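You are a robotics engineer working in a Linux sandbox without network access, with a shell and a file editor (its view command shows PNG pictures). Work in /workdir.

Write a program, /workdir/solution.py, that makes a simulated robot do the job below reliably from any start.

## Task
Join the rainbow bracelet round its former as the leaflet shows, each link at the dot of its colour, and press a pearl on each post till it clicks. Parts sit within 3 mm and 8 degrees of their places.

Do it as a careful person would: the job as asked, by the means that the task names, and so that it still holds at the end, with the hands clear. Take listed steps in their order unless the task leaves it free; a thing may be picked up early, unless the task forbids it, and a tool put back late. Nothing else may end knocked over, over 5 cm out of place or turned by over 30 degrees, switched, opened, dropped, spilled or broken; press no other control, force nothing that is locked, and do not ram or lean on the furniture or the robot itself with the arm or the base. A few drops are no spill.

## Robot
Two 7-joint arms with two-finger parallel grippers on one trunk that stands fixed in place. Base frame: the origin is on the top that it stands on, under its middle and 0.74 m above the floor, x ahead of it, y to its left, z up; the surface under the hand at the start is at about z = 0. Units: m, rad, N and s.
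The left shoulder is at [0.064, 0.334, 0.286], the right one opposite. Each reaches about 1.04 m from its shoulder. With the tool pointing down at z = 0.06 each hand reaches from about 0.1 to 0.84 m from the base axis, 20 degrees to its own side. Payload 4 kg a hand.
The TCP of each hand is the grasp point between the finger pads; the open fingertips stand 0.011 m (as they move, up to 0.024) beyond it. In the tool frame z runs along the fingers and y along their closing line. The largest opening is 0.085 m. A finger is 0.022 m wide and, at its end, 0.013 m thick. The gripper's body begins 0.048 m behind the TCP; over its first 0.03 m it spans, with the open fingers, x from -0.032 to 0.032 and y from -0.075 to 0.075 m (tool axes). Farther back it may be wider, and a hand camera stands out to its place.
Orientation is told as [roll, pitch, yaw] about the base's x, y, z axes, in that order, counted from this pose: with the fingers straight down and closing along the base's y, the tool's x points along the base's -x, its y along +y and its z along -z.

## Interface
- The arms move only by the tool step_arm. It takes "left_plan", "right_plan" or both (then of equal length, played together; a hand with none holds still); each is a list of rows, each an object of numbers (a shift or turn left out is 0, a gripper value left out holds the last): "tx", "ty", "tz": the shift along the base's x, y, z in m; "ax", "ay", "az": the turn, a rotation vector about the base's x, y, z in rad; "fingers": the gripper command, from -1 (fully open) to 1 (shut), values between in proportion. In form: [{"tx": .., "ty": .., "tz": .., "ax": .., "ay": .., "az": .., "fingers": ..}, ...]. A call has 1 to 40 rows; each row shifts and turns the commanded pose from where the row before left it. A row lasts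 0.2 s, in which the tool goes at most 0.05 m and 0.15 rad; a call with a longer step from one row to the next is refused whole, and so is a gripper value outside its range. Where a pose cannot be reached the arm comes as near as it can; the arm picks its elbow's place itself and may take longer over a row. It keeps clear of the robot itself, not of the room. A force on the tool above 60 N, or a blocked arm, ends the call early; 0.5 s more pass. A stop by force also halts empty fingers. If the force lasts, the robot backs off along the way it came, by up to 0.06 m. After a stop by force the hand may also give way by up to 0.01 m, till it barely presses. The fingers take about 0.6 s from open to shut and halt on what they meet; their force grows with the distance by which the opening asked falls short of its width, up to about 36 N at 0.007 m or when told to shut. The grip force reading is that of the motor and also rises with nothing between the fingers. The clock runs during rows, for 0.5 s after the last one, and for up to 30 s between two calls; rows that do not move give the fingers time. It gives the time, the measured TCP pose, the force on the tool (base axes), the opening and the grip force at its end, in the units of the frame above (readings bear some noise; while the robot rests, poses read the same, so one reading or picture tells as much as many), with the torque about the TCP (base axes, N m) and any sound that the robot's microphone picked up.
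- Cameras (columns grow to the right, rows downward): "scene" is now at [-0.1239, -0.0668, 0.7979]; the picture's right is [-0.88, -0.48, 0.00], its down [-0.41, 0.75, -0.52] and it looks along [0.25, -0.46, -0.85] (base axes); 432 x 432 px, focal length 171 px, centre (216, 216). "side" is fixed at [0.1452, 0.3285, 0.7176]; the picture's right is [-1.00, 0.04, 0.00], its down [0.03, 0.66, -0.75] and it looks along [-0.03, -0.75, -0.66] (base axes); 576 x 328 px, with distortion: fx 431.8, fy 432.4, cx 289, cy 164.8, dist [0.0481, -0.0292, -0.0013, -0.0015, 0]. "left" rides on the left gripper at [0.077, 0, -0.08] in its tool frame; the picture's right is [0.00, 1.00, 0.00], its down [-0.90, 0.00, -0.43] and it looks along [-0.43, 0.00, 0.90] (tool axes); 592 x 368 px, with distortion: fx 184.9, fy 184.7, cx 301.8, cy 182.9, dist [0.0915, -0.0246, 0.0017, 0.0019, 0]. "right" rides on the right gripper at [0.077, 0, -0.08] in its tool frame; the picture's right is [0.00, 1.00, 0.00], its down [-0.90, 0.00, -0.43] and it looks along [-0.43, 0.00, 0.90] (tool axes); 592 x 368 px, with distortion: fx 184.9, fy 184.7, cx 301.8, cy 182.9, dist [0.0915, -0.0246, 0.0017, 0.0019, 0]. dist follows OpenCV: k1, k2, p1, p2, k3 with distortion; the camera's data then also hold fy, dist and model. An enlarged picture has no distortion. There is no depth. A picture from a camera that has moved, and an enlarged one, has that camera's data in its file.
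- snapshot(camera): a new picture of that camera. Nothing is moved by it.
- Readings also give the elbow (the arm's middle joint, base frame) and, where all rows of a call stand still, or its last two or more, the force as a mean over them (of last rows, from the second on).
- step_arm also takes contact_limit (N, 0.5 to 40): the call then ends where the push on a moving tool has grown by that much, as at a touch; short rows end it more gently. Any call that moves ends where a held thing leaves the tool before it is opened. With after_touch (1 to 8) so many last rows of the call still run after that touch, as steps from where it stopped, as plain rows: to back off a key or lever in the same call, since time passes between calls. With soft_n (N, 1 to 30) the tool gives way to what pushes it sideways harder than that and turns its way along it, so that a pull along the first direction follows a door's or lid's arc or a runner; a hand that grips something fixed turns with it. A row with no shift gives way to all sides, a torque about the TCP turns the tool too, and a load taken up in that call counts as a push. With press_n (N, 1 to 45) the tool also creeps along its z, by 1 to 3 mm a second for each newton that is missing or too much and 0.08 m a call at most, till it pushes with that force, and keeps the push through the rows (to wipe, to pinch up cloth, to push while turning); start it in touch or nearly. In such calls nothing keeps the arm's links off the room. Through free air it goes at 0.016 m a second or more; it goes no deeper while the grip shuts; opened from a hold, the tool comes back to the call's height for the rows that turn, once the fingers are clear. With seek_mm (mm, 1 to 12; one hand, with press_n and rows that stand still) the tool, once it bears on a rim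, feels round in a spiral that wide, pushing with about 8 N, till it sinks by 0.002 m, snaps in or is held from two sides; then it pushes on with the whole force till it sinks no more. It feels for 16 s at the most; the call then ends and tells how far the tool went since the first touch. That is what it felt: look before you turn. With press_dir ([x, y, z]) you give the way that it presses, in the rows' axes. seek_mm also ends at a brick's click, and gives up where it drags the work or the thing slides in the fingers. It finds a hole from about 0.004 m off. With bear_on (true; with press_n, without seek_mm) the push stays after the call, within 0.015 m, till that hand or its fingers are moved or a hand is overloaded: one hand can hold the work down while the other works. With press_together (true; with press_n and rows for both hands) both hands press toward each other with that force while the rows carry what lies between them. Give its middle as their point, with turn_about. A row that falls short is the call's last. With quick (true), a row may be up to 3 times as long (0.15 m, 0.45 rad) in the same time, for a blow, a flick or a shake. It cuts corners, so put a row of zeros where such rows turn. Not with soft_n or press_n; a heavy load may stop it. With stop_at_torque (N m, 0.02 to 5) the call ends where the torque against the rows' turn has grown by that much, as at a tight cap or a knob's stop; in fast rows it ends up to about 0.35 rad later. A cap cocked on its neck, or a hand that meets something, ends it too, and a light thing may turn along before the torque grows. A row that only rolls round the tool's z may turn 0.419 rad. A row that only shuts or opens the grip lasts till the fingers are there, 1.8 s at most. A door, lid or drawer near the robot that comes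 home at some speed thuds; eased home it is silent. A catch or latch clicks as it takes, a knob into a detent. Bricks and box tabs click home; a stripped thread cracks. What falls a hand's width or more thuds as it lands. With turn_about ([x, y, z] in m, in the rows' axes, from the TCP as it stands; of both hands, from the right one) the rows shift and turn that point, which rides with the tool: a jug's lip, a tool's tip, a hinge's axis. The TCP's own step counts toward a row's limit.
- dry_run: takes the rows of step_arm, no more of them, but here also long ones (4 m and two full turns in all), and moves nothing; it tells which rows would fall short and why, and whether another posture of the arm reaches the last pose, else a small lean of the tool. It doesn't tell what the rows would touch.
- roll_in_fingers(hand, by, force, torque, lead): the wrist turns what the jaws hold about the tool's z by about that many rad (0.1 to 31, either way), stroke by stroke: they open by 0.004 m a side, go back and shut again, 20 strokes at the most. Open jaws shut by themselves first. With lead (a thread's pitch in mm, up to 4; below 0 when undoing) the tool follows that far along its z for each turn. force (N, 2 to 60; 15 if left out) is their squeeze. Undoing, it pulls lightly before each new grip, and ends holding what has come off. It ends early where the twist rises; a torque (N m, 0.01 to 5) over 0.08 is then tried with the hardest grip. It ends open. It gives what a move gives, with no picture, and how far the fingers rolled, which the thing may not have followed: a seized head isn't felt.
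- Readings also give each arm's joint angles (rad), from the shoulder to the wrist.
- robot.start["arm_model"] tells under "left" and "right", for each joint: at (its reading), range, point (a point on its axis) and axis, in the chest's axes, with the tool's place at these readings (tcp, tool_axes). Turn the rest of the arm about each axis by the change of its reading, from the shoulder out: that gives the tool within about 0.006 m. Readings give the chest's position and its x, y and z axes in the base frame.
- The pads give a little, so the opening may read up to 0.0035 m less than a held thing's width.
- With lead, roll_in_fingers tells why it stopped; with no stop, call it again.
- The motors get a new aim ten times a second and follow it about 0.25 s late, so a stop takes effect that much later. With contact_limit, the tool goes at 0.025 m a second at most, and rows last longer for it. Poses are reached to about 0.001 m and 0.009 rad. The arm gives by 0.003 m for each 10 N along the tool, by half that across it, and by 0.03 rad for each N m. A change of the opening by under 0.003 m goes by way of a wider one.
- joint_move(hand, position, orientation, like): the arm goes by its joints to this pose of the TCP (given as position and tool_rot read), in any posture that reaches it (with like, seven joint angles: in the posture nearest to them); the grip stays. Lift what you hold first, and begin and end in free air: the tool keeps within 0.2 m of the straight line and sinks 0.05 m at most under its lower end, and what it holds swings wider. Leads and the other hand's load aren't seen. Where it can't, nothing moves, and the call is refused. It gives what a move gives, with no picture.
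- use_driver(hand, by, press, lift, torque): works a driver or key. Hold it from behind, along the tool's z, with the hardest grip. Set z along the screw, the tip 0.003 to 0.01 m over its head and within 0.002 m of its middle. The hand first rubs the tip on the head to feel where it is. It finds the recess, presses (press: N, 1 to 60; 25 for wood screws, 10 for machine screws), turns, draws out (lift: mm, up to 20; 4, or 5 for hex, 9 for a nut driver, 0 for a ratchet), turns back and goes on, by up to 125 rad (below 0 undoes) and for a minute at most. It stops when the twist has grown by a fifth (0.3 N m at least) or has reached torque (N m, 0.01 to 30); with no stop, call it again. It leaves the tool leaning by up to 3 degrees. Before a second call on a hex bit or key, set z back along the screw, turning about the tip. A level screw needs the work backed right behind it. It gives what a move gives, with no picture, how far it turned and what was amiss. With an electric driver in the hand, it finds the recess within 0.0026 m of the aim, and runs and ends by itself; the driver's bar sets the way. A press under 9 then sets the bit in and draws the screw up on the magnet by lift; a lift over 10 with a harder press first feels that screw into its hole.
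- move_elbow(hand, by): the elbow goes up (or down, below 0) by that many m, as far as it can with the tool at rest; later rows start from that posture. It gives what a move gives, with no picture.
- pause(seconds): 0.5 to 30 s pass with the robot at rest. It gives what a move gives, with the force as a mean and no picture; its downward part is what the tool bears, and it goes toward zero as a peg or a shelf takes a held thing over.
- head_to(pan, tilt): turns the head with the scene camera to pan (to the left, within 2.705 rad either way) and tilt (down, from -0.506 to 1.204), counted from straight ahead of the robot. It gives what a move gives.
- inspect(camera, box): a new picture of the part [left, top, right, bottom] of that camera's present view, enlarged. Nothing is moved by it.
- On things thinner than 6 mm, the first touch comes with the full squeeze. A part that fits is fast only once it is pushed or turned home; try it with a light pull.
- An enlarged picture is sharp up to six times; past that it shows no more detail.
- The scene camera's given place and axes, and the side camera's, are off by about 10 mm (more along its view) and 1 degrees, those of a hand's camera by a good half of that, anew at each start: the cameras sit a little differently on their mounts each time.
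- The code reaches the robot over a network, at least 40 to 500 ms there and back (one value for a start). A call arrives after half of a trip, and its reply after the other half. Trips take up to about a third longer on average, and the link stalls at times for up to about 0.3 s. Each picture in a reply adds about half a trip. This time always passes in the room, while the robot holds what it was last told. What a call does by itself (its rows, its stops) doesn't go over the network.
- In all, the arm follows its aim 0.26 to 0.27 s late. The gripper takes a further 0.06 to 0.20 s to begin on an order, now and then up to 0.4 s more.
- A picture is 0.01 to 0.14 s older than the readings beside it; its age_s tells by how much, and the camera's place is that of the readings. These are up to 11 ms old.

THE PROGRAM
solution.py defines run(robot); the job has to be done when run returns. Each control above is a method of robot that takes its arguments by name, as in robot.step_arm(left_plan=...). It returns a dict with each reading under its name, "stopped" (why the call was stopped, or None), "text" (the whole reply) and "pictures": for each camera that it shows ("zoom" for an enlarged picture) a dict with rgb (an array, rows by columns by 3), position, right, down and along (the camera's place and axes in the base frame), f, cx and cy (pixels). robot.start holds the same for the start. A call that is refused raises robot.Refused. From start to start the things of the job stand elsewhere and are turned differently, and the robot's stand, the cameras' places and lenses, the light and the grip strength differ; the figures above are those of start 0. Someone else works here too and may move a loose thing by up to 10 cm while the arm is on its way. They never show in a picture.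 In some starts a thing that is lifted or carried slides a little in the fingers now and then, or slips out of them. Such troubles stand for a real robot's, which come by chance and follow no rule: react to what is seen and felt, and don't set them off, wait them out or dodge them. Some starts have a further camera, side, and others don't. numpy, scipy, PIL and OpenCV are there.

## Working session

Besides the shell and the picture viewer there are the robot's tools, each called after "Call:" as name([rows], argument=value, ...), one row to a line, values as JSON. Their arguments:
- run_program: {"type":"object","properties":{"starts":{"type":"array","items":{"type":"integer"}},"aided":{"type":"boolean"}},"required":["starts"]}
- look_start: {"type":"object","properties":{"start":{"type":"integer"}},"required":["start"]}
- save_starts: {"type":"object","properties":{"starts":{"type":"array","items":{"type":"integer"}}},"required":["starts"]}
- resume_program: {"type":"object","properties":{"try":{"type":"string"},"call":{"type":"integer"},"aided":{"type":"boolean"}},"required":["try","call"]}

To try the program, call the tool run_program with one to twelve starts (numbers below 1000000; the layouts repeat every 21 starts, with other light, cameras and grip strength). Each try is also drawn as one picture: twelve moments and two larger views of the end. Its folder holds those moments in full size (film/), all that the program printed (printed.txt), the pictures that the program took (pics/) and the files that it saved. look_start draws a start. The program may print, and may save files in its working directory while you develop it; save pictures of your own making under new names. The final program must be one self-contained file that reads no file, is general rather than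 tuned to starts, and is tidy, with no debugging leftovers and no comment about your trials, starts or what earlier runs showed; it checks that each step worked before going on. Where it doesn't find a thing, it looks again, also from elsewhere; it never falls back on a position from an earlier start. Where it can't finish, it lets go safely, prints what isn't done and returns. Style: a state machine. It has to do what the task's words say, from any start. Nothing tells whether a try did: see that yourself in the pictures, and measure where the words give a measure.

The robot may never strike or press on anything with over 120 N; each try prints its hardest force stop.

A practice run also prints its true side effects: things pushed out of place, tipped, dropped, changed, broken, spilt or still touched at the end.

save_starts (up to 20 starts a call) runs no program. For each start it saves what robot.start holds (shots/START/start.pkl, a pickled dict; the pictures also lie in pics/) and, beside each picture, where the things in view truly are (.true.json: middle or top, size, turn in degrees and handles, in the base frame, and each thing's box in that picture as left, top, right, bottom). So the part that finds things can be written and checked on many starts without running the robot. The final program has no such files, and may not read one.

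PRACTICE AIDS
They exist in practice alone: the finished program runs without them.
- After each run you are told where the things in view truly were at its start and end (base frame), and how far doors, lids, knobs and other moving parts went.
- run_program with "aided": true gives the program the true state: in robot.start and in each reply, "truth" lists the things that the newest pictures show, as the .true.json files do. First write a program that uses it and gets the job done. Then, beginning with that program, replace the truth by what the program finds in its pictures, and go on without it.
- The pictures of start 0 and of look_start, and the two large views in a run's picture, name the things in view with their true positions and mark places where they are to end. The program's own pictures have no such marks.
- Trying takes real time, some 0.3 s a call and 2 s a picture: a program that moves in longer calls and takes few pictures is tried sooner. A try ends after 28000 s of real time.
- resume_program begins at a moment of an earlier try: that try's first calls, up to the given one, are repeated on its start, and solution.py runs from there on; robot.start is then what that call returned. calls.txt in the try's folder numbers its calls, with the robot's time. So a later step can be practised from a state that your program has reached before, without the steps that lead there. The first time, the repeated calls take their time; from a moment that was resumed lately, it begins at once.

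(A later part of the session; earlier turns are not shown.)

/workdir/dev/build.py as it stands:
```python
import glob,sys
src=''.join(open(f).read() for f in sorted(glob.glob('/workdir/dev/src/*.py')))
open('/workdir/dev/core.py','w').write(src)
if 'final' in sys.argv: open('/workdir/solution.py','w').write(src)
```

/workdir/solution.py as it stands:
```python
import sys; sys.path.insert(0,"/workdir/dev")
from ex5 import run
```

```bash
cd /workdir; cat dev/src/60_job.py
```

```text
# ---------------------------------------------------------------- the job

CLEAR_HEIGHT, OVER_PINS = 0.34, PIN_HEIGHT + 2.5 * MM
MOST_ATTEMPTS, MOST_TROUBLES = 16, 40
# Where a part is aimed on each further try to set it over its posts or pins.
TRIALS = np.array([(0, 0, 0), (0, 0, 0), *polar(0.9 * MM, np.array([0, 180, 90, 270]) * DEG)])

Step = namedtuple("Step", "name kind seat")


class Job:
    """The state machine. Each state is a method that does one thing, checks it, and returns the next state."""

    def __init__(self, robot):
        readings = dict(robot.start)
        self.robot, self.hands = robot, [Hand(robot, side, readings) for side in ("left", "right")]
        self.scene = Scene(self.hands)
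        self.planner = Planner(self.scene)
        self.lookout = Lookout(robot, self.scene, self.planner)
        self.rough_centre, self.formers = None, {}
        self.step = self.part = self.transfer = None
        self.risked = None  # The working pose that the hand is bound for, to be shunned if that goes wrong.
        self.bracelet_views = []
        self.attempts, self.troubles, self.trial = Counter(), 0, 0

    def run(self):
        state = self.get_ready
        while state:
            try:
                state = state()
            except (Hindered, self.robot.Refused) as trouble:
                print(f"{state.__name__}: {trouble}")
                self.troubles += 1
                state = self.recover if self.troubles < MOST_TROUBLES + 3 else None
        left = [step.name for step in self.open_steps()] if self.scene.former is not None else ["the former wasn't found"]
        print("Not done: " + ", ".join(left) if left else "The bracelet is finished.")

    @property
    def hand(self):
        """The hand at work; the other is parked."""
        return self.hands[0]

    @property
    def load(self):
        return apply(self.transfer.hold.held, self.transfer.part.shape.corners[::3])

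    def steps(self):
        """The leaflet's steps. Of the posts, those in the tightest corner get their pearls first."""
        former = self.scene.former
        posts = sorted(enumerate(pearl_seats(former), 1), key=lambda post: self.scene.tall_distance(post[1][:3, 3]).round(2))
        return ([Step(f"{colour} link", colour, seat_of(former, colour)) for colour in ("red", *LEAFLET_ORDER)]
                + [Step(f"pearl {number}", "pearl", seat) for number, seat in posts])

    def in_seat(self, part):
        aside, above = mismatch(part, self.scene.seat(part))
        return aside < 3 * MM and above < (6 * MM if part.shape is PEARL else 1.5 * MM) and tilt(part.pose) < UPRIGHT

    def seated_in(self, step):
        return [part for part in self.scene.known_parts
                if part.seated and part.kind == step.kind and mismatch(part, step.seat)[0] < 12 * MM]

    def open_steps(self):
        return [step for step in self.steps() if not any(part.clicked or step.kind != "pearl" for part in self.seated_in(step))]

    def loose_parts(self):
        return [part for part in self.scene.parts if part.kind == self.step.kind and not part.seated]

    def seats(self):
        """The ways in which the part of this step can be left in its seat.

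        Close by something tall, the hand gains room if the part leans away from it; let go, the part rights itself.
        """
        kind, seat = self.step.kind, self.scene.on_posts(self.step.kind, self.step.seat)
        if kind == "pearl":
            angles = np.arange(72) * 5 * DEG
            tightest = angles[self.scene.tall_distance(apply(seat, polar(0.01, angles))).argmin()]
            return ([Goal(seat @ turn(z=yaw), 0.0, 0.0, True) for yaw in YAWS]
                    + [Goal(seat @ turn(z=tightest + yaw) @ turn(x=roll, y=-askew), 4 * MM, 1 + 6 * np.hypot(roll, askew), True)
                       for yaw, roll, askew in itertools.product(*np.array([(-4, 0, 4), (-5, 0, 5), (10, 12.5, 15)]) * DEG)])
        if kind in POST_COLOURS:
            places = [resting(POST_LINK, seat @ turn(y=-askew * DEG), seat[2, 3]) for askew in (0, 5, 8)]
            gaps = self.scene.tall_distance(carried(raised(np.array(places), OVER_PINS), POST_LINK.corners)).min(1) - LOAD_MARGIN
            return [Goal(place, 0.0, 9 * tilt(place) + 3 * np.exp(-gap / (1.5 * MM)), True) for place, gap in zip(places, gaps)]
        # Fingers on a hole link's ends have to let go over its neighbours; it then slides down the posts.
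        return [Goal(seat, drop, 30 * drop, True) for drop in (0.0, 11.5 * MM)]

    def park(self, hand):
        hand.swing(self.planner.route(hand, np.r_[PARKED, hand.joints[6]]))

    def set_fingers(self, opening):
        """Open or shut the empty fingers, where there is room for that."""
        hand = self.hand
        roomy = self.planner.roomy(hand, hand.aim, opening)
        if not np.allclose(roomy, hand.aim):
            hand.move([roomy], 8 * MM)
        hand.open(opening)

    def bring_fingertips(self, tool, joints):
        """Bring the shut fingers to just over a working pose, and return that place."""
        hand, before = self.hand, shift(z=3 * MM) @ tool
        self.set_fingers(0.0)
        self.risked, self.bracelet_views = tool, []
        hand.swing(self.planner.way_over(hand, tool, joints))
        if not hand.feel([shift(z=-6 * MM) @ self.planner.hover(hand, before), before], TOUCH_FORCE):
            raise Hindered("the fingertips met something on their way down")
        return before

    def measure_load(self):
        """See how the part sits in the fingers; tell whether it is seen there."""
        hand, (_, part, hold, *_) = self.hand, self.transfer
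        held = self.lookout.find_in_fingers(hand, part, hold.held)
        if held is not None:
            self.transfer, part.pose = self.transfer._replace(hold=hold._replace(held=held)), hand.pose @ held
        return held is not None

    def redirect(self, goals, spare=0.0):
        """Make the best of these goals that of the part in the fingers; tell whether one of them can be reached."""
        hand, (_, part, hold, *_) = self.hand, self.transfer
        transfer = self.planner.transfer(hand, part, [hold._replace(cost=0.0, joints=hand.joints)], goals, spare)
        self.transfer = transfer or self.transfer
        return transfer is not None

    # ---- states: getting ready

    def get_ready(self):
        """Raise both hands, find the former with the head, and park the arm that stands nearer to it."""
        for hand in self.hands:
            if hand.pose[2, 3] < CLEAR_HEIGHT:
                hand.rise(CLEAR_HEIGHT - hand.pose[2, 3])
        self.rough_centre = self.lookout.scan_for_former()
        if self.rough_centre is None:
            for hand in self.hands:
                self.park(hand)
            self.rough_centre = self.lookout.scan_for_former()
        if self.rough_centre is None:
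            return None
        self.hands.sort(key=lambda hand: -norm(hand.arm.foot - self.rough_centre))
        self.park(self.hands[1])
        return self.take_over

    def take_over(self):
        """Let the working hand measure the former, once, and see the scene as its camera does."""
        scene, hand = self.scene, self.hand
        if not hand.calibrated:
            self.formers[hand] = self.lookout.calibrate(hand, self.rough_centre)
            if not hand.calibrated:
                raise Hindered("the former's dots could not be measured")
        earlier, scene.former, self.bracelet_views = scene.former, self.formers[hand], []
        if earlier is None:
            starter = scene.links["red"]
            starter.pose, starter.seated = seat_of(scene.former, "red"), True
            return self.choose
        for part in scene.known_parts:
            part.pose = scene.former @ inverse(earlier) @ part.pose
        return self.choose

    def change_hands(self):
        self.park(self.hand)
        self.hands.reverse()
        return self.take_over

    # ---- states: moving one part

    def choose(self):
        """Plan the next move for the first step that is still open."""
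        for part in self.scene.known_parts:
            part.seated = part.seated or self.in_seat(part)
        steps = self.open_steps()
        links = [step for step in steps if step.kind != "pearl"]
        steps = [step for step in links[:1] or steps if self.attempts[step.name] < MOST_ATTEMPTS]
        if not steps or self.troubles >= MOST_TROUBLES:
            return self.check_all
        self.step = steps[0]
        self.attempts[self.step.name] += 1
        if self.seated_in(self.step):
            return self.press_on
        parts = sorted((part for part in self.loose_parts() if part.pose is not None),
                       key=lambda part: norm(part.middle - self.step.seat[:3, 3]))
        if not parts:
            return self.search
        if norm(parts[0].middle - self.scene.centre) < DISC_RADIUS and self.attempts[self.step.name] < MOST_ATTEMPTS / 2:
            del parts[1:]  # What has fallen on the former is in the way, and goes first.
        self.transfer = self.planner.choose(self.hands, parts, self.seats())
        self.part = self.transfer.part if self.transfer else parts[0]
        if self.transfer is None:
            return self.search if any(self.planner.grasps(hand, self.part) for hand in self.hands) else self.drag
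        return self.approach if self.transfer.hand is self.hand else self.change_hands

    def search(self):
        self.scene.forget_loose_parts()
        self.set_fingers(FULL_OPENING)
        self.lookout.search(self.hand, self.loose_parts())
        return self.choose

    def examine(self):
        """Look closely at where the part was last."""
        part, self.risked = self.part, None
        self.set_fingers(FULL_OPENING)
        self.lookout.examine(self.hand, part, part.middle)
        return self.search if part.pose is None else self.choose

    def approach(self):
        """Bring the open fingers over the part and see whether it still lies as planned."""
        hand, (_, part, hold, *_) = self.hand, self.transfer
        self.set_fingers(hold.grip.width + PLAY)
        self.risked = hold.tool
        hand.swing(self.planner.way_over(hand, hold.tool, hold.joints))
        planned = part.pose = hold.tool @ hold.held
        found = self.lookout.find_again(hand, part)
        if found is None:
            return self.examine
        part.pose = found
        return self.pick if mismatch(part, planned)[0] < 3.5 * MM else self.choose

    def pick(self):
        hand, (_, part, hold, *_) = self.hand, self.transfer
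        tool = part.pose @ inverse(hold.held)
        if hand.feel([shift(z=-6 * MM) @ self.planner.hover(hand, tool), tool], TOUCH_FORCE):
            hand.grip()
            if -3 * MM < hand.opening - hold.grip.width < 1.5 * MM:
                self.risked, self.trial = None, 0
                hand.move(self.planner.way_out(hand, hand.aim, self.load), 8 * MM)
                return self.carry
            hand.open(hold.grip.width + PLAY)
        raise Hindered(f"the fingers did not close on the {part.kind} part as planned")

    def carry(self):
        hand, (_, _, hold, goal, joints, _) = self.hand, self.transfer
        self.risked = shift(z=goal.drop) @ goal.pose @ inverse(hold.held)
        hand.swing(self.planner.way_over(hand, self.risked, joints, self.load))
        return self.align

    def align(self):
        """See how the part sits in the fingers and where the posts stand, and aim accordingly."""
        hand, scene, goal = self.hand, self.scene, self.transfer.goal
        if not self.measure_load():
            return self.let_go
        part = self.transfer.part
        if goal.is_seat and part.shape is not POST_LINK:
            view = hand.look(scene.centre + LINK_HEIGHT * UP, 0.12)
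            view.screens.append(Part(part.kind, part.pose).hides)
            self.lookout.measure_seated(self.bracelet_views + [view], [scene.links[colour] for colour in POST_COLOURS], ON_PINS)
            goal = goal._replace(pose=scene.on_posts(part.kind, goal.pose))
        return self.set_down if self.redirect([goal], LEAST_GAP) else self.replan

    def replan(self):
        """Find another goal for the part as it is held."""
        hand, part, planner = self.hand, self.part, self.planner
        choices = [self.seats, lambda: planner.stopovers(hand, part, self.seats()), lambda: planner.rightings(hand, part)]
        righting = self.transfer.goal.drop and not self.transfer.goal.is_seat
        self.trial += 1
        if self.trial < len(TRIALS) and any(self.redirect(goals()) for goals in choices[2 if righting else 0:]):
            return self.carry
        return self.let_go

    def set_down(self):
        """Lower the part by touch. How deep it gets tells whether it has gone over its posts or pins."""
        hand, (_, part, hold, goal, *_) = self.hand, self.transfer
        tool = shift(*TRIALS[self.trial] + goal.drop * UP) @ goal.pose @ inverse(hold.held)
        straight = OVER_PINS if part.shape is POST_LINK else np.inf
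        over, beside = self.planner.way_out(hand, tool, self.load, straight)
        way_in = [beside, over] if part.shape is POST_LINK else [shift(z=-6 * MM) @ over]
        self.bracelet_views = []
        hand.feel(way_in + [shift(z=0 if goal.drop else -4 * MM) @ tool], TOUCH_FORCE, 2.5 * MM)
        short = hand.pose[2, 3] - tool[2, 3]
        if goal.is_seat and part.shape is PEARL and not goal.drop:
            done = short < 4 * MM and hand.push_home()
        else:
            done = short < (1.8 * MM if goal.is_seat else 4 * MM)
        if done:
            return self.release
        hand.move(self.planner.way_out(hand, hand.aim, self.load, straight), 6 * MM)
        self.trial += 1
        return self.align if self.trial < len(TRIALS) else self.let_go

    def release(self):
        hand, (_, part, hold, goal, *_) = self.hand, self.transfer
        hand.open(hold.grip.width + PLAY)
        part.pose = self.scene.on_posts(part.kind, self.step.seat) if goal.is_seat else goal.pose
        part.seated, part.clicked, self.risked = goal.is_seat, hand.clicked, None
        hand.move(self.planner.way_out(hand, hand.aim), 6 * MM)
        if goal.is_seat:
            return self.inspect
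        part.stopovers += 1
        return self.examine if goal.drop else self.choose

    def press_on(self):
        """Press a pearl that sits loosely on its post with the shut fingertips."""
        pearl = self.seated_in(self.step)[0]
        pearl.pose = shift(z=CLICK_TRAVEL) @ self.step.seat
        hand, tool, joints = self.planner.touch(self.hands, pearl)
        if hand is not self.hand:
            return self.change_hands
        before = self.bring_fingertips(tool, joints)
        hand.clicked = False
        for _ in range(2):
            hand.feel([shift(z=-4 * MM) @ tool], TOUCH_FORCE, 1.5 * MM)
            home = hand.bear_down()
            hand.move([before], 4 * MM)
            if home:
                break
        hand.move(self.planner.way_out(hand, before), 6 * MM)
        pearl.clicked, self.risked = hand.clicked, None
        if not pearl.clicked:
            self.planner.shunned.append(tool)
        return self.inspect_closely

    def drag(self):
        """Draw a part that can't be gripped where it lies to more room, with the shut fingertips on its top."""
        part, stroke = self.part, self.planner.stroke(self.part)
        hand, tool, joints = self.planner.touch(self.hands, part, stroke)
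        if hand is not self.hand:
            return self.change_hands
        self.bring_fingertips(tool, joints)
        hand.feel([shift(z=-4 * MM) @ tool], TOUCH_FORCE / 2, 1.5 * MM)
        bearing_on = shift(z=-1.5 * MM) @ hand.aim
        hand.feel([bearing_on, shift(*stroke) @ bearing_on], 2 * TOUCH_FORCE, 2 * MM)
        hand.move(self.planner.way_out(hand, hand.aim), 6 * MM)
        part.pose = shift(*0.7 * stroke) @ part.pose
        return self.examine

    # ---- states: checking and recovering

    def misplaced(self, views):
        """The parts of the bracelet that these pictures don't show in their seats."""
        seated = [part for part in self.scene.parts if part.seated]
        unseen = self.lookout.measure_seated(views, seated, IN_SEAT)
        return [part for part in seated if part in unseen or not self.in_seat(part)]

    def inspect(self):
        self.bracelet_views = [self.hand.look(self.scene.centre + LINK_HEIGHT * UP, 0.12)]
        return self.inspect_closely if self.part in self.misplaced(self.bracelet_views) else self.choose

    def inspect_closely(self):
        """Look at the bracelet from two sides; what isn't in its seat counts as a loose part again."""
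        hand, centre = self.hand, self.scene.centre + LINK_HEIGHT * UP
        self.set_fingers(FULL_OPENING)
        self.bracelet_views = [hand.look(centre, 0.12) for _ in self.lookout.views_round(hand, centre, (0.19, 0.19), 0.05)]
        for part in self.misplaced(self.bracelet_views):
            print(f"the {part.kind} part isn't in its seat")
            part.pose, part.seated, part.clicked = None, False, False
        return self.choose

    def recover(self):
        """After a step that failed: go on with what is still held, or get the fingers free and look at everything anew."""
        hand = self.hand
        hand.rest()
        if self.risked is not None:
            self.planner.shunned.append(self.risked)
            self.risked = None
        if self.scene.former is None:
            return self.get_ready
        if not hand.calibrated:
            return self.take_over
        if hand.grip_width is not None and hand.opening > 3 * MM:
            hand.grip_width = hand.opening
            hand.move(self.planner.way_out(hand, hand.aim, self.load), 6 * MM)
            return self.replan if self.measure_load() else self.let_go
        hand.grip_width = None
        hand.move(self.planner.way_out(hand, hand.aim), 6 * MM)
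        self.scene.forget_loose_parts()
        return self.inspect_closely

    def let_go(self):
        """Put whatever the fingers hold gently down on the bare table."""
        hand, (_, part, hold, *_) = self.hand, self.transfer
        part.pose = hand.pose @ hold.held
        places = [resting(part.shape, pose(spot) @ turn(z=yaw) @ shift(*-part.middle) @ part.pose, spot[2])
                  for spot in self.scene.free_spots(part) for yaw in YAWS]
        if self.redirect([Goal(place, 5 * MM, 0.0, False) for place in places], LEAST_GAP):
            tool = self.transfer.goal.pose @ inverse(hold.held)
            hand.swing(self.planner.way_over(hand, tool, self.transfer.joints, self.load))
        hand.feel([shift(z=-hand.pose[2, 3]) @ hand.aim], TOUCH_FORCE, 3 * MM)
        hand.open(hand.opening + PLAY)
        return self.recover

    def check_all(self):
        """Look over the finished work once more, then take the hand away."""
        before = len(self.open_steps())
        self.inspect_closely()
        if len(self.open_steps()) > before and self.troubles < MOST_TROUBLES:
            return self.choose
        next(self.lookout.views_round(self.hand, self.scene.centre, (0.4, 0.3), 0.0), None)
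        return None


def run(robot):
    Job(robot).run()
```

```bash
cd /workdir; cat dev/src/55_lookout.py; cat dev/devtrace.py; cat dev/brief.sh dev/brief2.sh; cat dev/ex5.py
```

```text
# ---------------------------------------------------------------- looking

# Scores of fits: of what may be a part, and of what surely is a link, a pearl, and a pearl that stands.
FAIR_FIT, LINK_FIT, PEARL_FIT, STANDING_FIT = 0.45, 0.55, 0.7, 0.85


def best_fit(fits):
    return max(fits, key=lambda fit: fit.score, default=Fit(None, 0.0))


def pearl_stands(view, fit):
    """Whether the fit of an upright pearl is beyond doubt, and no hole shows on its top."""
    return fit.score > STANDING_FIT and hole_evidence([view], pearl_at(apply(fit.pose, PEARL.middle), 0.0, np.pi)) < 0.05


def mismatch(part, place):
    """How far the part's joints, or a pearl's foot, lie from where that pose would have them: aside and above."""
    points = np.zeros((1, 3)) if part.shape is PEARL else part.shape.joints
    offsets = apply(part.pose, points) - apply(place, points)
    return norm(offsets[:, :2]).max(), offsets[:, 2].max()


class Lookout:
    """Takes pictures and keeps the scene up to date with them."""

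    def __init__(self, robot, scene, planner):
        self.robot, self.scene, self.planner = robot, scene, planner

    def head_view(self):
        return View(self.robot.snapshot(camera="scene")["pictures"]["scene"])

    def scan_for_former(self):
        """Roughly where the former stands; the head turns till it sees it."""
        place = spot_former(self.head_view())
        for pan, tilt_down in itertools.product((0.0, -1.1, 1.1, -2.2, 2.2), (1.05, 0.6)):
            if place is None:
                self.robot.head_to(pan=pan, tilt=tilt_down)
                place = spot_former(self.head_view())
        return place

    def views_round(self, hand, target, distances, radius, slant=0.0):
        """Bring the camera to one viewpoint after another, each turned unlike those before."""
        taken = []
        for distance in distances:
            way = self.planner.way_to_look(hand, target, distance, radius, slant, taken)
            if way:
                hand.swing(way)
                taken.append(hand.pose)
                yield distance

    def calibrate(self, hand, centre):
        """Measure how the hand's camera sits, and the former's pose as that camera tells it; None if that fails."""
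        scene, sightings, overviews, centre = self.scene, [], [self.head_view()], centre.copy()
        for distance in self.views_round(hand, centre, (0.4, 0.19, 0.19, 0.19, 0.4, 0.22, 0.4, 0.25), 0.06):
            view = hand.look(centre, 0.16 if sightings else 0.22)
            found = find_former(view)
            if found:
                former = found[0]
                sightings.append((view, found[1]))
                centre[:] = former[:3, 3]
            if distance > 0.3:
                overviews.append(hand.look())
            if scene.leaflet is None and sightings:
                scene.leaflet = find_leaflet(overviews, centre)
            if len(sightings) >= 4 and distance > 0.3:
                hand.mount, former, misfit = calibrate(sightings, former)
                if misfit < 0.7:
                    for view in overviews[1:]:
                        view.remount(hand.mount)
                    if not any(other.calibrated for other in scene.hands):
                        scene.leaflet = find_leaflet(overviews, centre)
                    hand.calibrated = True
                    return former
        return None

    def search(self, hand, wanted):
        """Look for all parts whose places aren't known; look farther afield as long as none of those wanted is found."""
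        scene = self.scene
        rounds = [(scene.centre, (0.4, 0.4, 0.4), 2), (scene.centre, (0.3, 0.4, 0.3), 12)]
        rounds += [(scene.centre + polar(0.22, angle), (0.3, 0.3), 8) for angle in np.arange(6) * 60 * DEG]
        for number, (target, distances, spare_spots) in enumerate(rounds):
            doubtful, examined = [], []
            for _ in self.views_round(hand, target, distances, 0.15):
                doubtful += self.survey(hand, spare_spots)
                if len(scene.known_parts) + sum(score > STANDING_FIT for score, _, _ in doubtful) >= len(scene.parts):
                    break
            for _, kind, point in sorted(doubtful, key=lambda sighting: -sighting[0]):
                if scene.missing(kind) and len(examined) < 6 and all(norm(point - other) > 12 * MM for other in examined):
                    examined.append(point)
                    self.examine(hand, scene.missing(kind)[0], point)
            if len(scene.known_parts) == len(scene.parts) or (number and any(part.pose is not None for part in wanted)):
                return

    def spots(self, hand, view, kind):
        """Where a picture shows what may be a part of that kind, apart from those that are known."""
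        scene = self.scene
        known = np.array([part.middle for part in scene.known_parts if part.kind == kind] + list(dot_places(scene.former)))
        return [point for point in (spot_pearls(view) if kind == "pearl" else spot_links(view, kind))
                if norm(point - scene.centre) < 0.6 and scene.in_sight(view.eye, point, hand)
                and view.off_sight(known if kind != "pearl" else known[:-6], point).min(initial=1) > 6 * MM
                and not any(hides(point[None], view.eye)[0] for hides in view.screens)]

    def survey(self, hand, spare_spots):
        """Note the bare table and the parts that stand in sight; return what may be a fallen part: score, kind, place."""
        scene, view, doubtful = self.scene, hand.look(), []
        self.note_bare_table(view)
        for kind in (*RING_COLOURS, "pearl"):
            count = len(scene.missing(kind))
            for point in self.spots(hand, view, kind)[:count + spare_spots] if count else ():
                if scene.missing(kind):
                    fit, standing = self.identify(hand.look(point, 0.09), kind, point)
                    if standing:
                        part = scene.missing(kind)[0]
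                        part.pose, part.examined = fit.pose, False
                    elif fit.score > LINK_FIT:
                        doubtful.append((fit.score, kind, apply(fit.pose, shape_of(kind).middle)))
        return doubtful

    def note_bare_table(self, view):
        scene, steps, table = self.scene, np.arange(-0.3, 0.301, 0.02), table_mask(view, self.scene.centre)
        spots = np.array([(x, y, 0) for x in steps for y in steps]) + (*scene.centre[:2], scene.table)
        round_about = np.vstack([polar(radius, np.arange(12) * 30 * DEG) for radius in (0.01, 0.03, 0.05)])
        bare = View.sample(table, view.project(spots[:, None] + round_about)).mean(1) > 0.97
        scene.bare_table = np.vstack([scene.bare_table, spots[bare]])

    def identify(self, view, kind, point):
        """The fit of a part that is seen near a point, and whether it plainly stands upright: on the table, a pearl on the felt."""
        scene = self.scene
        aside = norm((point - scene.centre)[:2]) > DISC_RADIUS + 0.01
        if kind == "pearl":
            white, ground = (View.sample(view.hsv[..., 2], view.project(centre + polar(radius, YAWS)))
                             for centre, radius in ((point, 4 * MM), (point * [1, 1, 0], 14 * MM)))
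            on_felt = aside and np.median(ground) < 0.55 * np.median(white)
            floor = scene.table + (FELT_HEIGHT * on_felt if aside else DISC_HEIGHT)
            fit = fit_shape([view], kind, pearl_at(view.on_plane(view.project(point), floor + PEARL.middle[2])), ON_LEVEL_GROUND)
            return fit, on_felt and pearl_stands(view, fit)
        guesses = link_guesses(view, kind, point, scene.table + DISC_HEIGHT * (not aside))
        upright = best_fit(fit_shape([view], kind, guess, ON_LEVEL_GROUND) for guess in guesses[:2])
        if upright.score > 0.62:
            return upright, aside
        return best_fit(fit_shape([view], kind, guess, ANYHOW) for guess in guesses), False

    def examine(self, hand, part, point):
        """Find out from above and from two sides how a part lies near a point; if it isn't there, its place is unknown."""
        scene, part.pose, part.examined = self.scene, None, True
        views = [hand.look(point, 0.08) for _ in self.views_round(hand, point, (0.2,), 0.02)]
        spots = self.spots(hand, views[0], part.kind)[:3] if views else []
        if not spots:
            return
        line = np.array([views[0].on_plane(views[0].project(min(spots, key=lambda spot: norm(spot - point))), scene.table + z)
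                         for z in np.arange(5, 45) * MM])
        point = line[np.abs(line[:, 2] - point[2]).argmin()]
        views += [hand.look(point, 0.08) for _ in self.views_round(hand, point, (0.2, 0.2), 0.02, 42 * DEG)]
        misses = [np.min([view.off_sight(line, spot) for spot in self.spots(hand, view, part.kind)[:5]] + [np.full(len(line), 6 * MM)], 0)
                  for view in views[1:]]
        middle = line[(sum(misses) + 0.02 * norm(line - point)).argmin()]
        if part.shape is PEARL:
            fit = fit_pearl(views, middle, scene.known_parts)
        else:
            floors = [scene.table] + [middle[2] - 8 * MM] * int(middle[2] > scene.table + 12 * MM)
            fit = best_fit(fit_shape(views, part.kind, guess, ANYHOW, WIDEST_SEARCH, scene.known_parts)
                           for floor in floors for guess in link_guesses(views[0], part.kind, middle, floor))
        if fit.score > (PEARL_FIT if part.shape is PEARL else LINK_FIT):
            part.pose = fit.pose

    def find_again(self, hand, part):
        """The part's pose, as seen from right over it; None if it no longer lies there as it did."""
        view = hand.look(part.middle, 0.07)
        others = [other for other in self.scene.known_parts if other is not part]
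        freedom = (3, 3, 0.3, 0.4, 0.4, 0.1) if part.shape is PEARL else ON_LEVEL_GROUND
        fit = fit_shape([view], part.kind, part.pose, freedom, WIDEST_SEARCH, others)
        found = pearl_stands(view, fit) if part.shape is PEARL and not part.examined else fit.score > LINK_FIT
        return fit.pose if found else None

    def find_in_fingers(self, hand, part, held):
        """The part's pose in the tool frame; None if it isn't seen there."""
        view = hand.look(apply(hand.pose @ held, part.shape.middle), 0.06)
        axes = view.tool[:3, :3]
        fit = fit_shape([view], part.kind, view.tool @ held, IN_FINGERS, NARROW_SEARCH, axes=axes)
        if part.shape is not PEARL:
            twisted = fit
            for _ in range(2):
                twisted = fit_shape([view], part.kind, twisted.pose, TWISTED, WIDE_SEARCH[1:], axes=axes)
            fit = twisted if twisted.score > fit.score + 0.005 else fit
        if fit.score < 0.72:
            middle = apply(held, part.shape.middle)
            slides = [shift(*middle + (x * MM, 0, z * MM)) @ turn(y=angle * DEG) @ shift(*-middle) @ held
                      for x, z, angle in itertools.product((0, -3, 3), (0, 3), (0, -14, 14))]
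            slid = best_fit(fit_shape([view], part.kind, view.tool @ slide, SLID, axes=axes) for slide in slides)
            fit = slid if slid.score > fit.score + 0.06 else fit
        return inverse(view.tool) @ fit.pose if fit.score > FAIR_FIT else None

    def measure_seated(self, views, parts, freedom):
        """Bring the poses of parts in the bracelet up to date; return those that aren't seen there."""
        unseen = []
        for part in parts:
            others = [other for other in self.scene.known_parts if other is not part and other.seated]
            fit = fit_shape(views, part.kind, self.scene.seat(part), freedom, WIDE_SEARCH[1:], others)
            if fit.score > (PEARL_FIT if part.shape is PEARL else FAIR_FIT):
                part.pose = fit.pose
            else:
                unseen.append(part)
        return unseen
"""Development wrapper: runs core.run with logging into log.txt / data.pkl (not part of the final program)."""
import sys,time,pickle,traceback,functools,warnings
warnings.filterwarnings('ignore','Gimbal')
sys.path.insert(0,'/workdir/dev')
import core
from core import *
def show(T): return None if T is None else '('+' '.join(f'{x:.1f}' for x in T[:3,3]*1e3)+' | '+' '.join(f'{x:.1f}' for x in Rotation.from_matrix(T[:3,:3]).as_euler('xyz',degrees=True))+')'
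def run(robot,hook=None):
    LOG=open('log.txt','w'); D=dict(views=[],fits=[]); J=[None]; calls=[0]
    def now(): return J[0].hands[0].readings['time'] if J[0] else 0
    def log(*a): print(f'{now():6.1f} c{calls[0]}',*a,file=LOG,flush=True)
    class R:
        Refused=robot.Refused; start=robot.start
        def __getattr__(s,n):
            def f(**k):
                calls[0]+=1
                try: r=getattr(robot,n)(**k)
                except robot.Refused as e:
                    log('  REFUSED',n,str(e)[:150])
                    if n=='joint_move':
                        h=[x for x in J[0].hands if x.side==k['hand']][0]; G=h.arm.forward(np.array([k['like']]))[0][0]
                        log('     from',np.round(h.joints,3).tolist(),'to',np.round(k['like'],3).tolist(),'open',h.opening,show(h.pose),show(G))
                        S=[h.aim]+interpolate(h.aim,G,0.03,0.1); rows=[dict(zip(('tx','ty','tz','ax','ay','az'),np.concatenate(difference(a,b)).tolist())) for a,b in zip(S,S[1:])][:40]
                        try: log('     dry',len(rows),robot.dry_run(**{h.side+'_plan':rows})['text'][:700].replace('\n',' / '))
                        except Exception as e2: log('dry failed',e2)
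                    raise
                h=[l for l in r['text'].splitlines() if l.startswith('heard')]
                if h or (r.get('stopped') and 'as much as was asked' not in r['stopped']): log('    <',n,'stopped:',str(r.get('stopped'))[:160] if 'as much as' not in str(r.get('stopped')) else '',*h)
                return r
            return f
    def wrap(cls,name,after):
        f=getattr(cls,name)
        @functools.wraps(f)
        def g(*a,**k):
            t=time.process_time(); r=f(*a,**k); after(r,time.process_time()-t,*a,**k); return r
        setattr(cls,name,g)
    for n in 'get_ready take_over change_hands choose search approach pick carry align set_down release inspect inspect_closely recover let_go check_all press_on replan examine drag'.split():
        if not hasattr(Job,n): continue
        def mk(n,f):
            @functools.wraps(f)
            def g(s):
                J[0]=s; log(n.upper(),s.hand.side[0],s.step.name if s.step else '')
                if hook: hook(s,n,log)
                try: return f(s)
                except Hindered as e: log('  !! Hindered',e); raise
            return g
        setattr(Job,n,mk(n,getattr(Job,n)))
    def looked(v,dt,h,point=None,span=0):
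        v.id=len(D['views']); D['views'].append(dict(png=cv2.imencode('.png',v.rgb)[1],told=v.told,focal=v.focal,centre=v.centre,dist=v.distortion,opening=h.opening,tool=v.tool,mount=h.mount,side=h.side,truth=h.readings.get('truth'),call=calls[0],time=now()))
    wrap(Hand,'look',looked)
    def fitted(r,dt,views,kind,start,freedom,spreads=None,others=(),axes=np.eye(3)):
        D['fits'].append(dict(views=[v.id for v in views],kind=kind,start=start,freedom=freedom,pose=r.pose,score=r.score,others=[(o.kind,o.pose) for o in others],by=sys._getframe(2).f_code.co_name))
    wrap(core,'fit_shape',fitted)
    def lastfits(n0): return ' '.join(f"{f['score']:.2f}" for f in D['fits'][n0:][:8])
    mark=[0]
    wrap(Planner,'stroke',lambda r,dt,*a: log('  stroke',np.round(r*1e3,1)))
    wrap(Planner,'touch',lambda r,dt,*a: log('  touch',r[0].side,show(r[1]),f'{dt:.1f}s'))
    def truth(h,pt):
        T=[t for t in h.readings.get('truth') or [] if norm(np.array(t['centre'])-pt)<.03 and t['name'] in('pearl cap','bracelet link')]
        return [(t['name'][:2],t['centre'],t.get('tilt')) for t in sorted(T,key=lambda t:norm(np.array(t['centre'])-pt))[:1]]
    wrap(Hand,'bear_down',lambda r,dt,h: log('  bore down',r,'F',h._read('ft_force'),'lag',np.round(difference(h.aim,h.pose)[0]*1e3,1)))
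    def since():
        s=lastfits(mark[0]); mark[0]=len(D['fits']); return f"v{len(D['views'])-1} [{s}]"
    def rel(T): return show(inverse(J[0].scene.former)@T) if T is not None else None
    wrap(core,'calibrate',lambda r,dt,*a: log('  calibrated',np.round(r[0]*1e3,1),show(r[1]),round(r[2],2)))
    wrap(core,'find_leaflet',lambda r,dt,*a: log('  leaflet',show(r),f'{dt:.1f}s'))
    wrap(Lookout,'identify',lambda r,dt,s,v,kind,p: log('  identify',kind,show(r[0].pose),r[1],since(),truth(J[0].hand,p)))
    wrap(Lookout,'examine',lambda r,dt,s,h,part,pt: log('  examine',part.kind,np.round(pt*1e3),show(part.pose),'tilt',part.pose is not None and round(tilt(part.pose)/DEG),'best',max([round(f['score'],2) for f in D['fits'][mark[0]:]],default=0),since()[:4],truth(h,pt),f'{dt:.1f}s'))
    wrap(Lookout,'find_again',lambda r,dt,s,h,part: log('  again',show(r),'was',show(part.pose),since()))
    def infing(r,dt,s,h,part,held):
        if r is None: return log('  in fingers: none',since())
        d=apply(r,part.shape.middle)-apply(held,part.shape.middle)
        log('  in fingers moved',np.round(d*1e3,1),np.round(difference(held,r)[1]/DEG,1),f'open {h.opening*1e3:.1f}',since())
    wrap(Lookout,'find_in_fingers',infing)
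    def measured(r,dt,s,views,parts,fr):
        o=[]
        for p in parts:
            seat=min((st.seat for st in J[0].steps() if st.kind==p.kind),key=lambda S:norm(S[:3,3]-p.pose[:3,3])); a,b=mismatch(p,seat); o.append(f"{p.kind[:2]}{'?' if p in r else ''} {a*1e3:.1f}/{b*1e3:.1f}")
        n0=mark[0]; mark[0]=len(D['fits']); log('  ring',' '.join(o),[v.id for v in views],' '.join(f"{f['score']:.2f}" for f in D['fits'][n0:]),f'{dt:.1f}s')
    wrap(Lookout,'measure_seated',measured)
    def chosen(t,dt,*a):
        if t is None: return log('  no plan',f'{dt:.1f}s')
        pick=t.hold.tool
        log(f"  plan {t.hand.side} {'seat' if t.goal.is_seat else 'STAGE '+show(t.goal.pose)} w{t.hold.grip.width*1e3:.0f} tilt {tilt(t.goal.pose)/DEG:.0f} lean {np.degrees(np.arctan2(-pick[2,0],-pick[2,2])):.0f} drop {t.goal.drop*1e3:.0f} cost {t.cost:.2f} {dt:.1f}s")
    wrap(Planner,'choose',chosen)
    def felt(r,dt,h,goals,force,length=0):
        d=difference(goals[-1],h.pose); log(f'  feel {force} reached {r} off',np.round(d[0]*1e3,1),np.round(d[1]/DEG,1),'F',h._read('ft_force'),f'open {h.opening*1e3:.1f}')
    wrap(Hand,'feel',felt)
    wrap(Hand,'grip',lambda r,dt,h: log(f'  gripped {h.opening*1e3:.1f}'))
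    try: core.run(R())
    except Exception: log(traceback.format_exc()); print(traceback.format_exc()[-600:])
    finally:
        log('END'); pickle.dump(D,open('data.pkl','wb'))
#!/bin/bash
# usage: brief.sh NNN  -> one block per start with the unusual log lines
for d in /workdir/runs/$1_start*; do echo "== $(basename $d) $(tail -1 $d/log.txt | cut -c1-16) hands:$(grep -c CHANGE_HANDS $d/log.txt) stage:$(grep -c 'plan .* STAGE' $d/log.txt) setdowns:$(grep -c SET_DOWN $d/log.txt) picks:$(grep -c PICK $d/log.txt) searches:$(grep -c SEARCH $d/log.txt) close:$(grep -c CLOSELY $d/log.txt) | $(tail -1 $d/printed.txt | cut -c1-80)"; grep -E "REFUSED|!!|LET_GO|Traceback|Error|no plan|none|again None|examine|stopped: [a-z]|heard: [^s]" $d/log.txt | cut -c1-${2:-170} | head -${3:-8}; done
#!/bin/bash
# usage: brief2.sh NNN -> per start: the lines about fallen parts
for d in /workdir/runs/$1_start${3:-*}; do echo "== $(basename $d) $(tail -1 $d/log.txt | cut -c1-16) | $(tail -1 $d/printed.txt | cut -c1-80)"; grep -E "REFUSED|!!|LET_GO|REPLAN|Traceback|Error|no plan|none|again None|  examine|STAGE|DRAG|stroke|PRESS_ON|bore|heard: [^s]" $d/log.txt | sed -E 's/ c[0-9]+ +/ /; s/\(([-0-9.]+ [-0-9.]+ [-0-9.]+) \|[^)]*\)/(\1)/; s/ v[0-9]+ +/ /' | cut -c1-150 | head -${2:-30}; done
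"""practice experiment: the fingers open in mid-carry for some parts, once each"""
import sys,os; sys.path.insert(0,'/workdir/dev')
import core, devtrace
from core import *
def run(robot,links=0.4,pearls=0.4):
    rng=np.random.default_rng(int(os.getcwd().split('start')[-1])+int(os.getcwd().split('/')[-1][:3])*1000); done=set(); carry=Job.carry
    def dropping(s):
        h,(_,part,hold,goal,joints,_)=s.hand,s.transfer
        if id(part) in done or not goal.is_seat: return carry(s)
        done.add(id(part))
        if rng.random()>(pearls if part.kind=='pearl' else links): return carry(s)
        way=s.planner.way_over(h,shift(z=goal.drop)@goal.pose@inverse(hold.held),joints,s.load)
        way=[h.joints]+way; k=rng.integers(1,len(way)); u=rng.uniform(.05,1)
        h.swing(way[1:k]+[way[k-1]+u*(way[k]-way[k-1])]); w=h.grip_width
        d=polar(rng.uniform(0,.012),rng.uniform(0,6.3)); print('dropping',part.kind,np.round(apply(h.pose@hold.held,part.shape.middle)*1e3))
        h._step([dict(tx=d[0],ty=d[1],fingers=1-2*(w+.012)/FULL_OPENING),dict(tx=d[0],ty=d[1]),dict(tx=d[0],ty=d[1]),{},{},{'fingers':1.0},{},{}]); h.aim=h.pose
        raise Hindered('forced drop')
    dropping.__name__='carry'; Job.carry=dropping
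    devtrace.run(robot)
```

```bash
cd /workdir; cp -r dev/src dev/hist/src_031; python3 dev/build.py final; head -20 solution.py; wc -l solution.py; grep -n "DRAG" -A9 runs/031_start53/log.txt | cut -c1-200 | head -50
```

```text
"""Builds the rainbow bracelet on its former and caps each post with a pearl.

The job is a state machine (class Job). One hand does the work, the other is parked. The hand's
camera is calibrated on the former's dots. Every part is located by fitting its shape to the
edges in enlarged pictures: before the pick, again in the fingers, and once more where it was put.
"""
import contextlib
import functools
import itertools
from collections import Counter, namedtuple

import cv2
import numpy as np
from scipy.optimize import least_squares
from scipy.spatial.transform import Rotation

MM = 0.001
DEG = np.pi / 180
UP = np.array([0.0, 0.0, 1.0])

2063 solution.py
86: 351.6 c192 DRAG l blue link
87- 351.6 c192   stroke [ 8.5 -8.5  0. ]
88- 351.6 c192   touch left (171.2 -273.1 59.2 | 180.0 7.5 -35.0) 1.7s
89- 371.2 c196   feel 4.0 reached True off [ 0.2  0.6 -0.3] [0.2 0.1 0.2] F [-0.4  0.  -0.3] open 0.1
90- 373.1 c197   feel 2.0 reached True off [-0.1  0.6  0.1] [0.4 0.1 0.2] F [0.7 0.3 0.3] open 0.1
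91- 375.5 c198   feel 8.0 reached True off [ 0.5  0.7 -0.6] [0.1 0.1 0.1] F [-0.4 -0.6 -0.2] open 0.1
92- 377.8 c199 EXAMINE l blue link
93- 401.9 c212   examine blue [ 161. -267.   27.] (160.6 -270.9 29.8 | 75.4 85.7 -161.0) tilt 89 best 0.74 v70  [('br', [0.152, -0.258, 0.027], 90)] 5.9s
94- 401.9 c212 CHOOSE l blue link
95- 401.9 c212   no plan 1.1s
96: 401.9 c212 DRAG l blue link
97- 401.9 c212   stroke [ 8.5 -8.5  0. ]
98- 401.9 c212   touch left (173.4 -275.4 57.9 | 180.0 15.0 -35.0) 1.5s
99- 424.4 c216   feel 4.0 reached True off [ 0.5  0.3 -0.7] [0.  0.1 0.2] F [-0.1 -0.1 -0.6] open 0.1
100- 426.3 c217   feel 2.0 reached True off [ 0.6 -0.7  0.4] [-0.1  0.1 -0.3] F [1.1 0.1 1.1] open 0.1
101- 428.8 c218   feel 8.0 reached True off [-0.3  0.2 -0.1] [ 0.  -0.  -0.2] F [ 0.1 -0.2  0.2] open 0.1
102- 431.1 c219 EXAMINE l blue link
103- 458.8 c232   examine blue [ 161. -268.   28.] (160.4 -270.9 29.1 | 82.4 85.4 -153.9) tilt 89 best 0.76 v73  [('br', [0.152, -0.258, 0.027], 90)] 5.7s
104- 458.8 c232 CHOOSE l blue link
105- 458.8 c232   no plan 1.1s
106: 458.8 c232 DRAG l blue link
107- 458.8 c232   stroke [ 8.5 -8.5  0. ]
108- 458.8 c232   touch left (173.1 -275.4 57.0 | 180.0 15.0 -35.0) 1.7s
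109- 478.5 c236   feel 4.0 reached True off [-0.2  1.6  0.1] [0.  0.  0.1] F [0.6 0.2 0.4] open 0.2
110- 480.4 c237   feel 2.0 reached True off [ 0.1 -0.3  0.5] [0.  0.  0.1] F [0.4 0.6 0.2] open 0.2
111- 482.9 c238   feel 8.0 reached True off [-0.3 -0.2 -0.7] [0. 0. 0.] F [-0.6 -0.4  0.6] open 0.2
112- 485.1 c239 EXAMINE l blue link
113- 513.8 c253   examine blue [ 160. -268.   27.] (160.8 -271.2 29.4 | 75.6 85.7 -160.0) tilt 89 best 0.74 v76  [('br', [0.153, -0.259, 0.027], 90)] 5.7s
114- 513.8 c253 CHOOSE l blue link
115- 513.8 c253   no plan 1.1s
116: 513.8 c253 DRAG l blue link
117- 513.8 c253   stroke [ 8.5 -8.5  0. ]
118- 513.8 c253   touch left (173.3 -275.7 57.4 | 180.0 15.0 -35.0) 1.6s
119- 533.6 c257   feel 4.0 reached True off [-0.4  0.2 -0.9] [0.3 0.  0. ] F [-0.5  0.1  0.7] open 0.0
120- 535.5 c258   feel 2.0 reached True off [ 0.3 -0.8  0.9] [0.2 0.1 0. ] F [-0.1 -0.4  0.6] open 0.0
121- 538.0 c259   feel 8.0 reached True off [-0.8  1.3  0.3] [0.1 0.1 0. ] F [-0.6  0.5  0.1] open 0.0
122- 540.2 c260 EXAMINE l blue link
123- 567.9 c273   examine blue [ 161. -269.   27.] (161.0 -271.3 29.5 | 84.0 85.7 -151.6) tilt 90 best 0.74 v79  [('br', [0.153, -0.259, 0.027], 90)] 5.9s
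124- 567.9 c273 CHOOSE l blue link
125- 567.9 c273   no plan 1.0s
126: 567.9 c273 DRAG l blue link
127- 567.9 c273   stroke [ 8.5 -8.5  0. ]
128- 567.9 c273   touch left (173.4 -275.7 57.5 | 180.0 15.0 -35.0) 1.6s
129- 587.9 c277   feel 4.0 reached True off [ 0.5  0.8 -0. ] [ 0.1 -0.   0. ] F [-0.7  0.4 -0.9] open 0.1
130- 589.8 c278   feel 2.0 reached True off [-0.3 -0.8 -0.5] [ 0.1 -0.  -0.1] F [ 0.2  0.4 -0.1] open 0.1
131- 592.2 c279   feel 8.0 reached True off [0.1 0.5 0.4] [ 0.1 -0.   0.1] F [-0.1  0.6  0.2] open 0.1
132- 594.5 c280 EXAMINE l blue link
133- 622.3 c293   examine blue [ 161. -269.   27.] (161.1 -271.2 29.5 | 84.1 85.8 -151.3) tilt 90 best 0.75 v82  [('br', [0.153, -0.259, 0.027], 90)] 5.9s
134- 622.3 c293 CHOOSE l blue link
135- 622.3 c293   no plan 1.1s
```

Call:
run_program(starts=[55,75])

```text
start 55: the program ran to its end; ended at 593 s after 330 calls; force stops 0; side effects: none; picture: runs/032_start55/film.png
truly, at the start (base frame, m): bracelet link middle [0.177, -0.437, 0.011], turned 47.0 degrees; bracelet link middle [0.054, -0.183, 0.015], turned 34.0 degrees; bracelet link middle [0.03, -0.106, 0.011], turned -102.0 degrees; bracelet link middle [0.314, -0.344, 0.015], turned 103.0 degrees; bracelet link middle [0.383, -0.454, 0.011], turned 76.0 degrees; pearl cap middle [0.202, -0.154, 0.011], turned -37.0 degrees; pearl cap middle [0.242, -0.184, 0.011], turned -37.0 degrees; pearl cap middle [0.282, -0.214, 0.011], turned -37.0 degrees; rainbow bracelet leaflet middle [0.406, -0.028, 0.133], turned -48.0 degrees; masking tape roll middle [0.757, -0.233, 0.012], turned -45.0 degrees
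truly, at the end (base frame, m): bracelet link middle [0.188, -0.278, 0.023], turned -15.0 degrees; bracelet link middle [0.164, -0.302, 0.027], turned -75.0 degrees; bracelet link middle [0.132, -0.293, 0.023], turned -135.0 degrees; bracelet link middle [0.123, -0.26, 0.027], turned 166.0 degrees; bracelet link middle [0.147, -0.237, 0.023], turned 104.0 degrees; pearl cap middle [0.19, -0.26, 0.039], turned 38.0 degrees; pearl cap middle [0.165, -0.234, 0.039], turned -22.0 degrees; pearl cap middle [0.13, -0.243, 0.039], turned 10.0 degrees; pearl cap middle [0.121, -0.278, 0.039], turned 11.0 degrees; pearl cap middle [0.146, -0.304, 0.039], turned -21.0 degrees; pearl cap middle [0.181, -0.295, 0.039], turned -53.0 degrees; starter link middle [0.179, -0.245, 0.027], turned 45.0 degrees; felt pearl pad middle [0.182, -0.139, 0.003], turned -37.0 degrees; rainbow bracelet leaflet middle [0.406, -0.028, 0.133], turned -48.0 degrees
The bracelet is finished.

start 75: the program ran to its end; ended at 4081 s after 2444 calls; force stops 0; side effects: none; picture: runs/032_start75/film.png
truly, at the start (base frame, m): bracelet link middle [0.222, -0.489, 0.011], turned 50.0 degrees; bracelet link middle [0.116, -0.152, 0.015], turned 72.0 degrees; bracelet link middle [0.11, -0.214, 0.011], turned -135.0 degrees; bracelet link middle [0.101, -0.43, 0.015], turned 83.0 degrees; bracelet link middle [0.327, -0.564, 0.011], turned 64.0 degrees; pearl cap middle [0.246, -0.218, 0.011], turned -58.0 degrees; pearl cap middle [0.272, -0.26, 0.011], turned -58.0 degrees; pearl cap middle [0.299, -0.303, 0.011], turned -58.0 degrees; pearl cap middle [0.325, -0.345, 0.011], turned -58.0 degrees; pearl cap middle [0.352, -0.387, 0.011], turned -58.0 degrees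; pearl cap middle [0.379, -0.43, 0.011], turned -58.0 degrees; rainbow bracelet leaflet middle [0.392, -0.081, 0.133], turned -40.0 degrees; felt pearl pad middle [0.312, -0.324, 0.003], turned -58.0 degrees
truly, at the end (base frame, m): bracelet link middle [0.188, -0.349, 0.023], turned -15.0 degrees; bracelet link middle [0.164, -0.372, 0.027], turned -75.0 degrees; bracelet link middle [0.132, -0.364, 0.023], turned -136.0 degrees; bracelet link middle [0.123, -0.331, 0.027], turned 166.0 degrees; bracelet link middle [0.147, -0.307, 0.023], turned 105.0 degrees; pearl cap middle [0.146, -0.375, 0.039], turned -107.0 degrees; pearl cap middle [0.245, -0.406, 0.006], turned 140.0 degrees; pearl cap middle [0.159, -0.194, 0.006], turned -139.0 degrees; pearl cap middle [0.121, -0.349, 0.039], turned -100.0 degrees; pearl cap middle [0.383, -0.43, 0.011], turned -59.0 degrees; pearl cap middle [0.13, -0.314, 0.039], turned -163.0 degrees; starter link middle [0.179, -0.316, 0.027], turned 45.0 degrees; felt pearl pad middle [0.312, -0.324, 0.003], turned -58.0 degrees; rainbow bracelet leaflet middle [0.392, -0.081, 0.133], turned -40.0 degrees
pick: the fingers did not close on the pearl part as planned
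the green part isn't in its seat
Not done: green link, pearl 1, pearl 2, pearl 3
```

View /workdir/runs/032_start75/film.png

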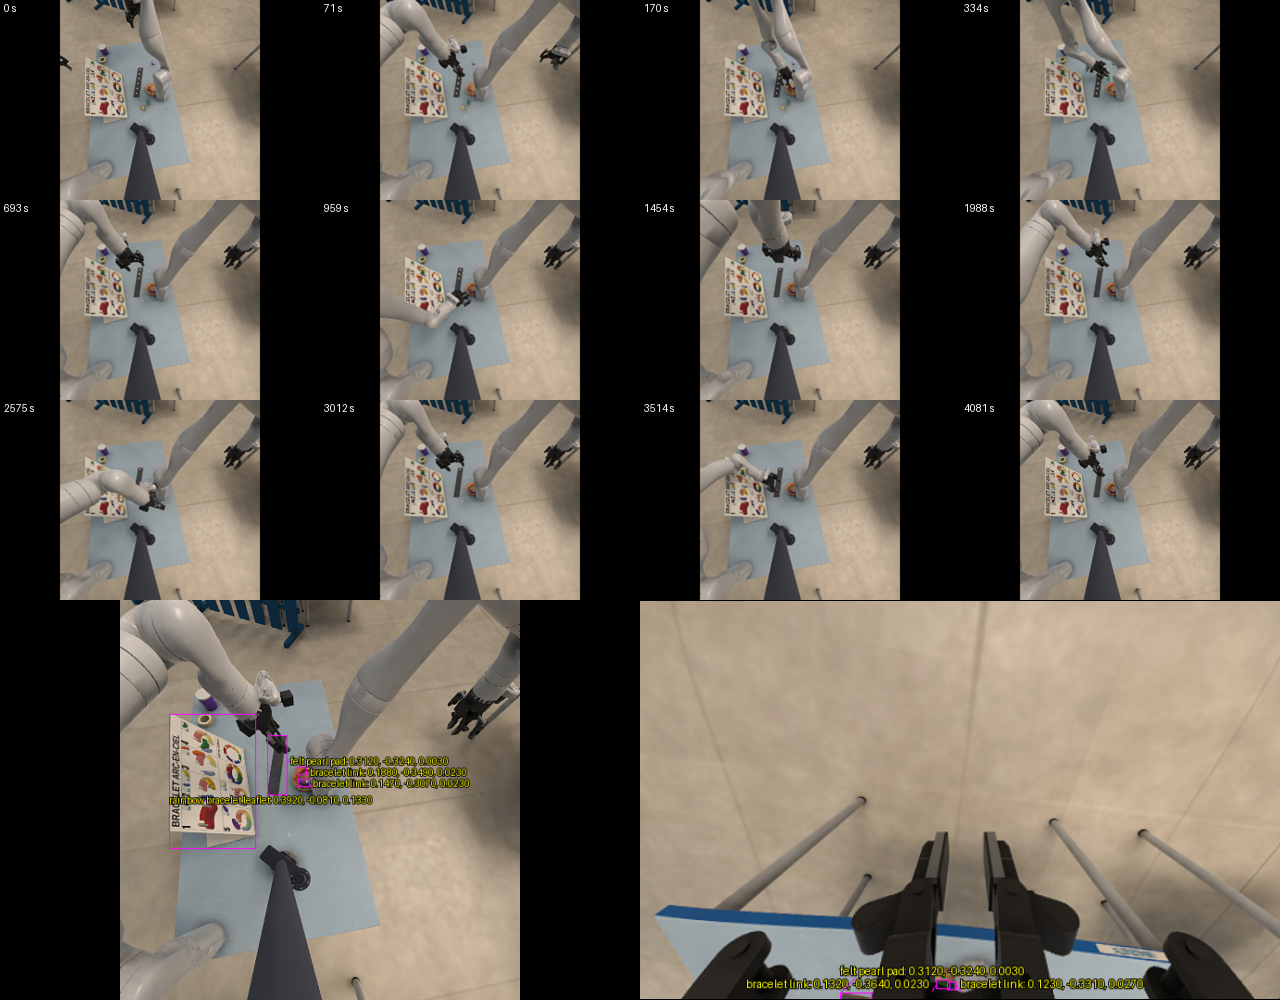

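```bash
cd /workdir; cp solution.py dev/hist/solution_032.py; ls runs/032_start75/pics | wc -l; ls runs/032_start75; sed -n 1,5p runs/032_start75/calls.txt | cut -c1-200; grep -c . runs/032_start75/calls.txt
```

```text
2028
calls.txt
film
film.png
pics
printed.txt
solution.py
1 1.2 s step_arm
2 1.4 s snapshot
3 3.6 s joint_move
4 5.7 s joint_move
5 7.9 s joint_move
2444
```

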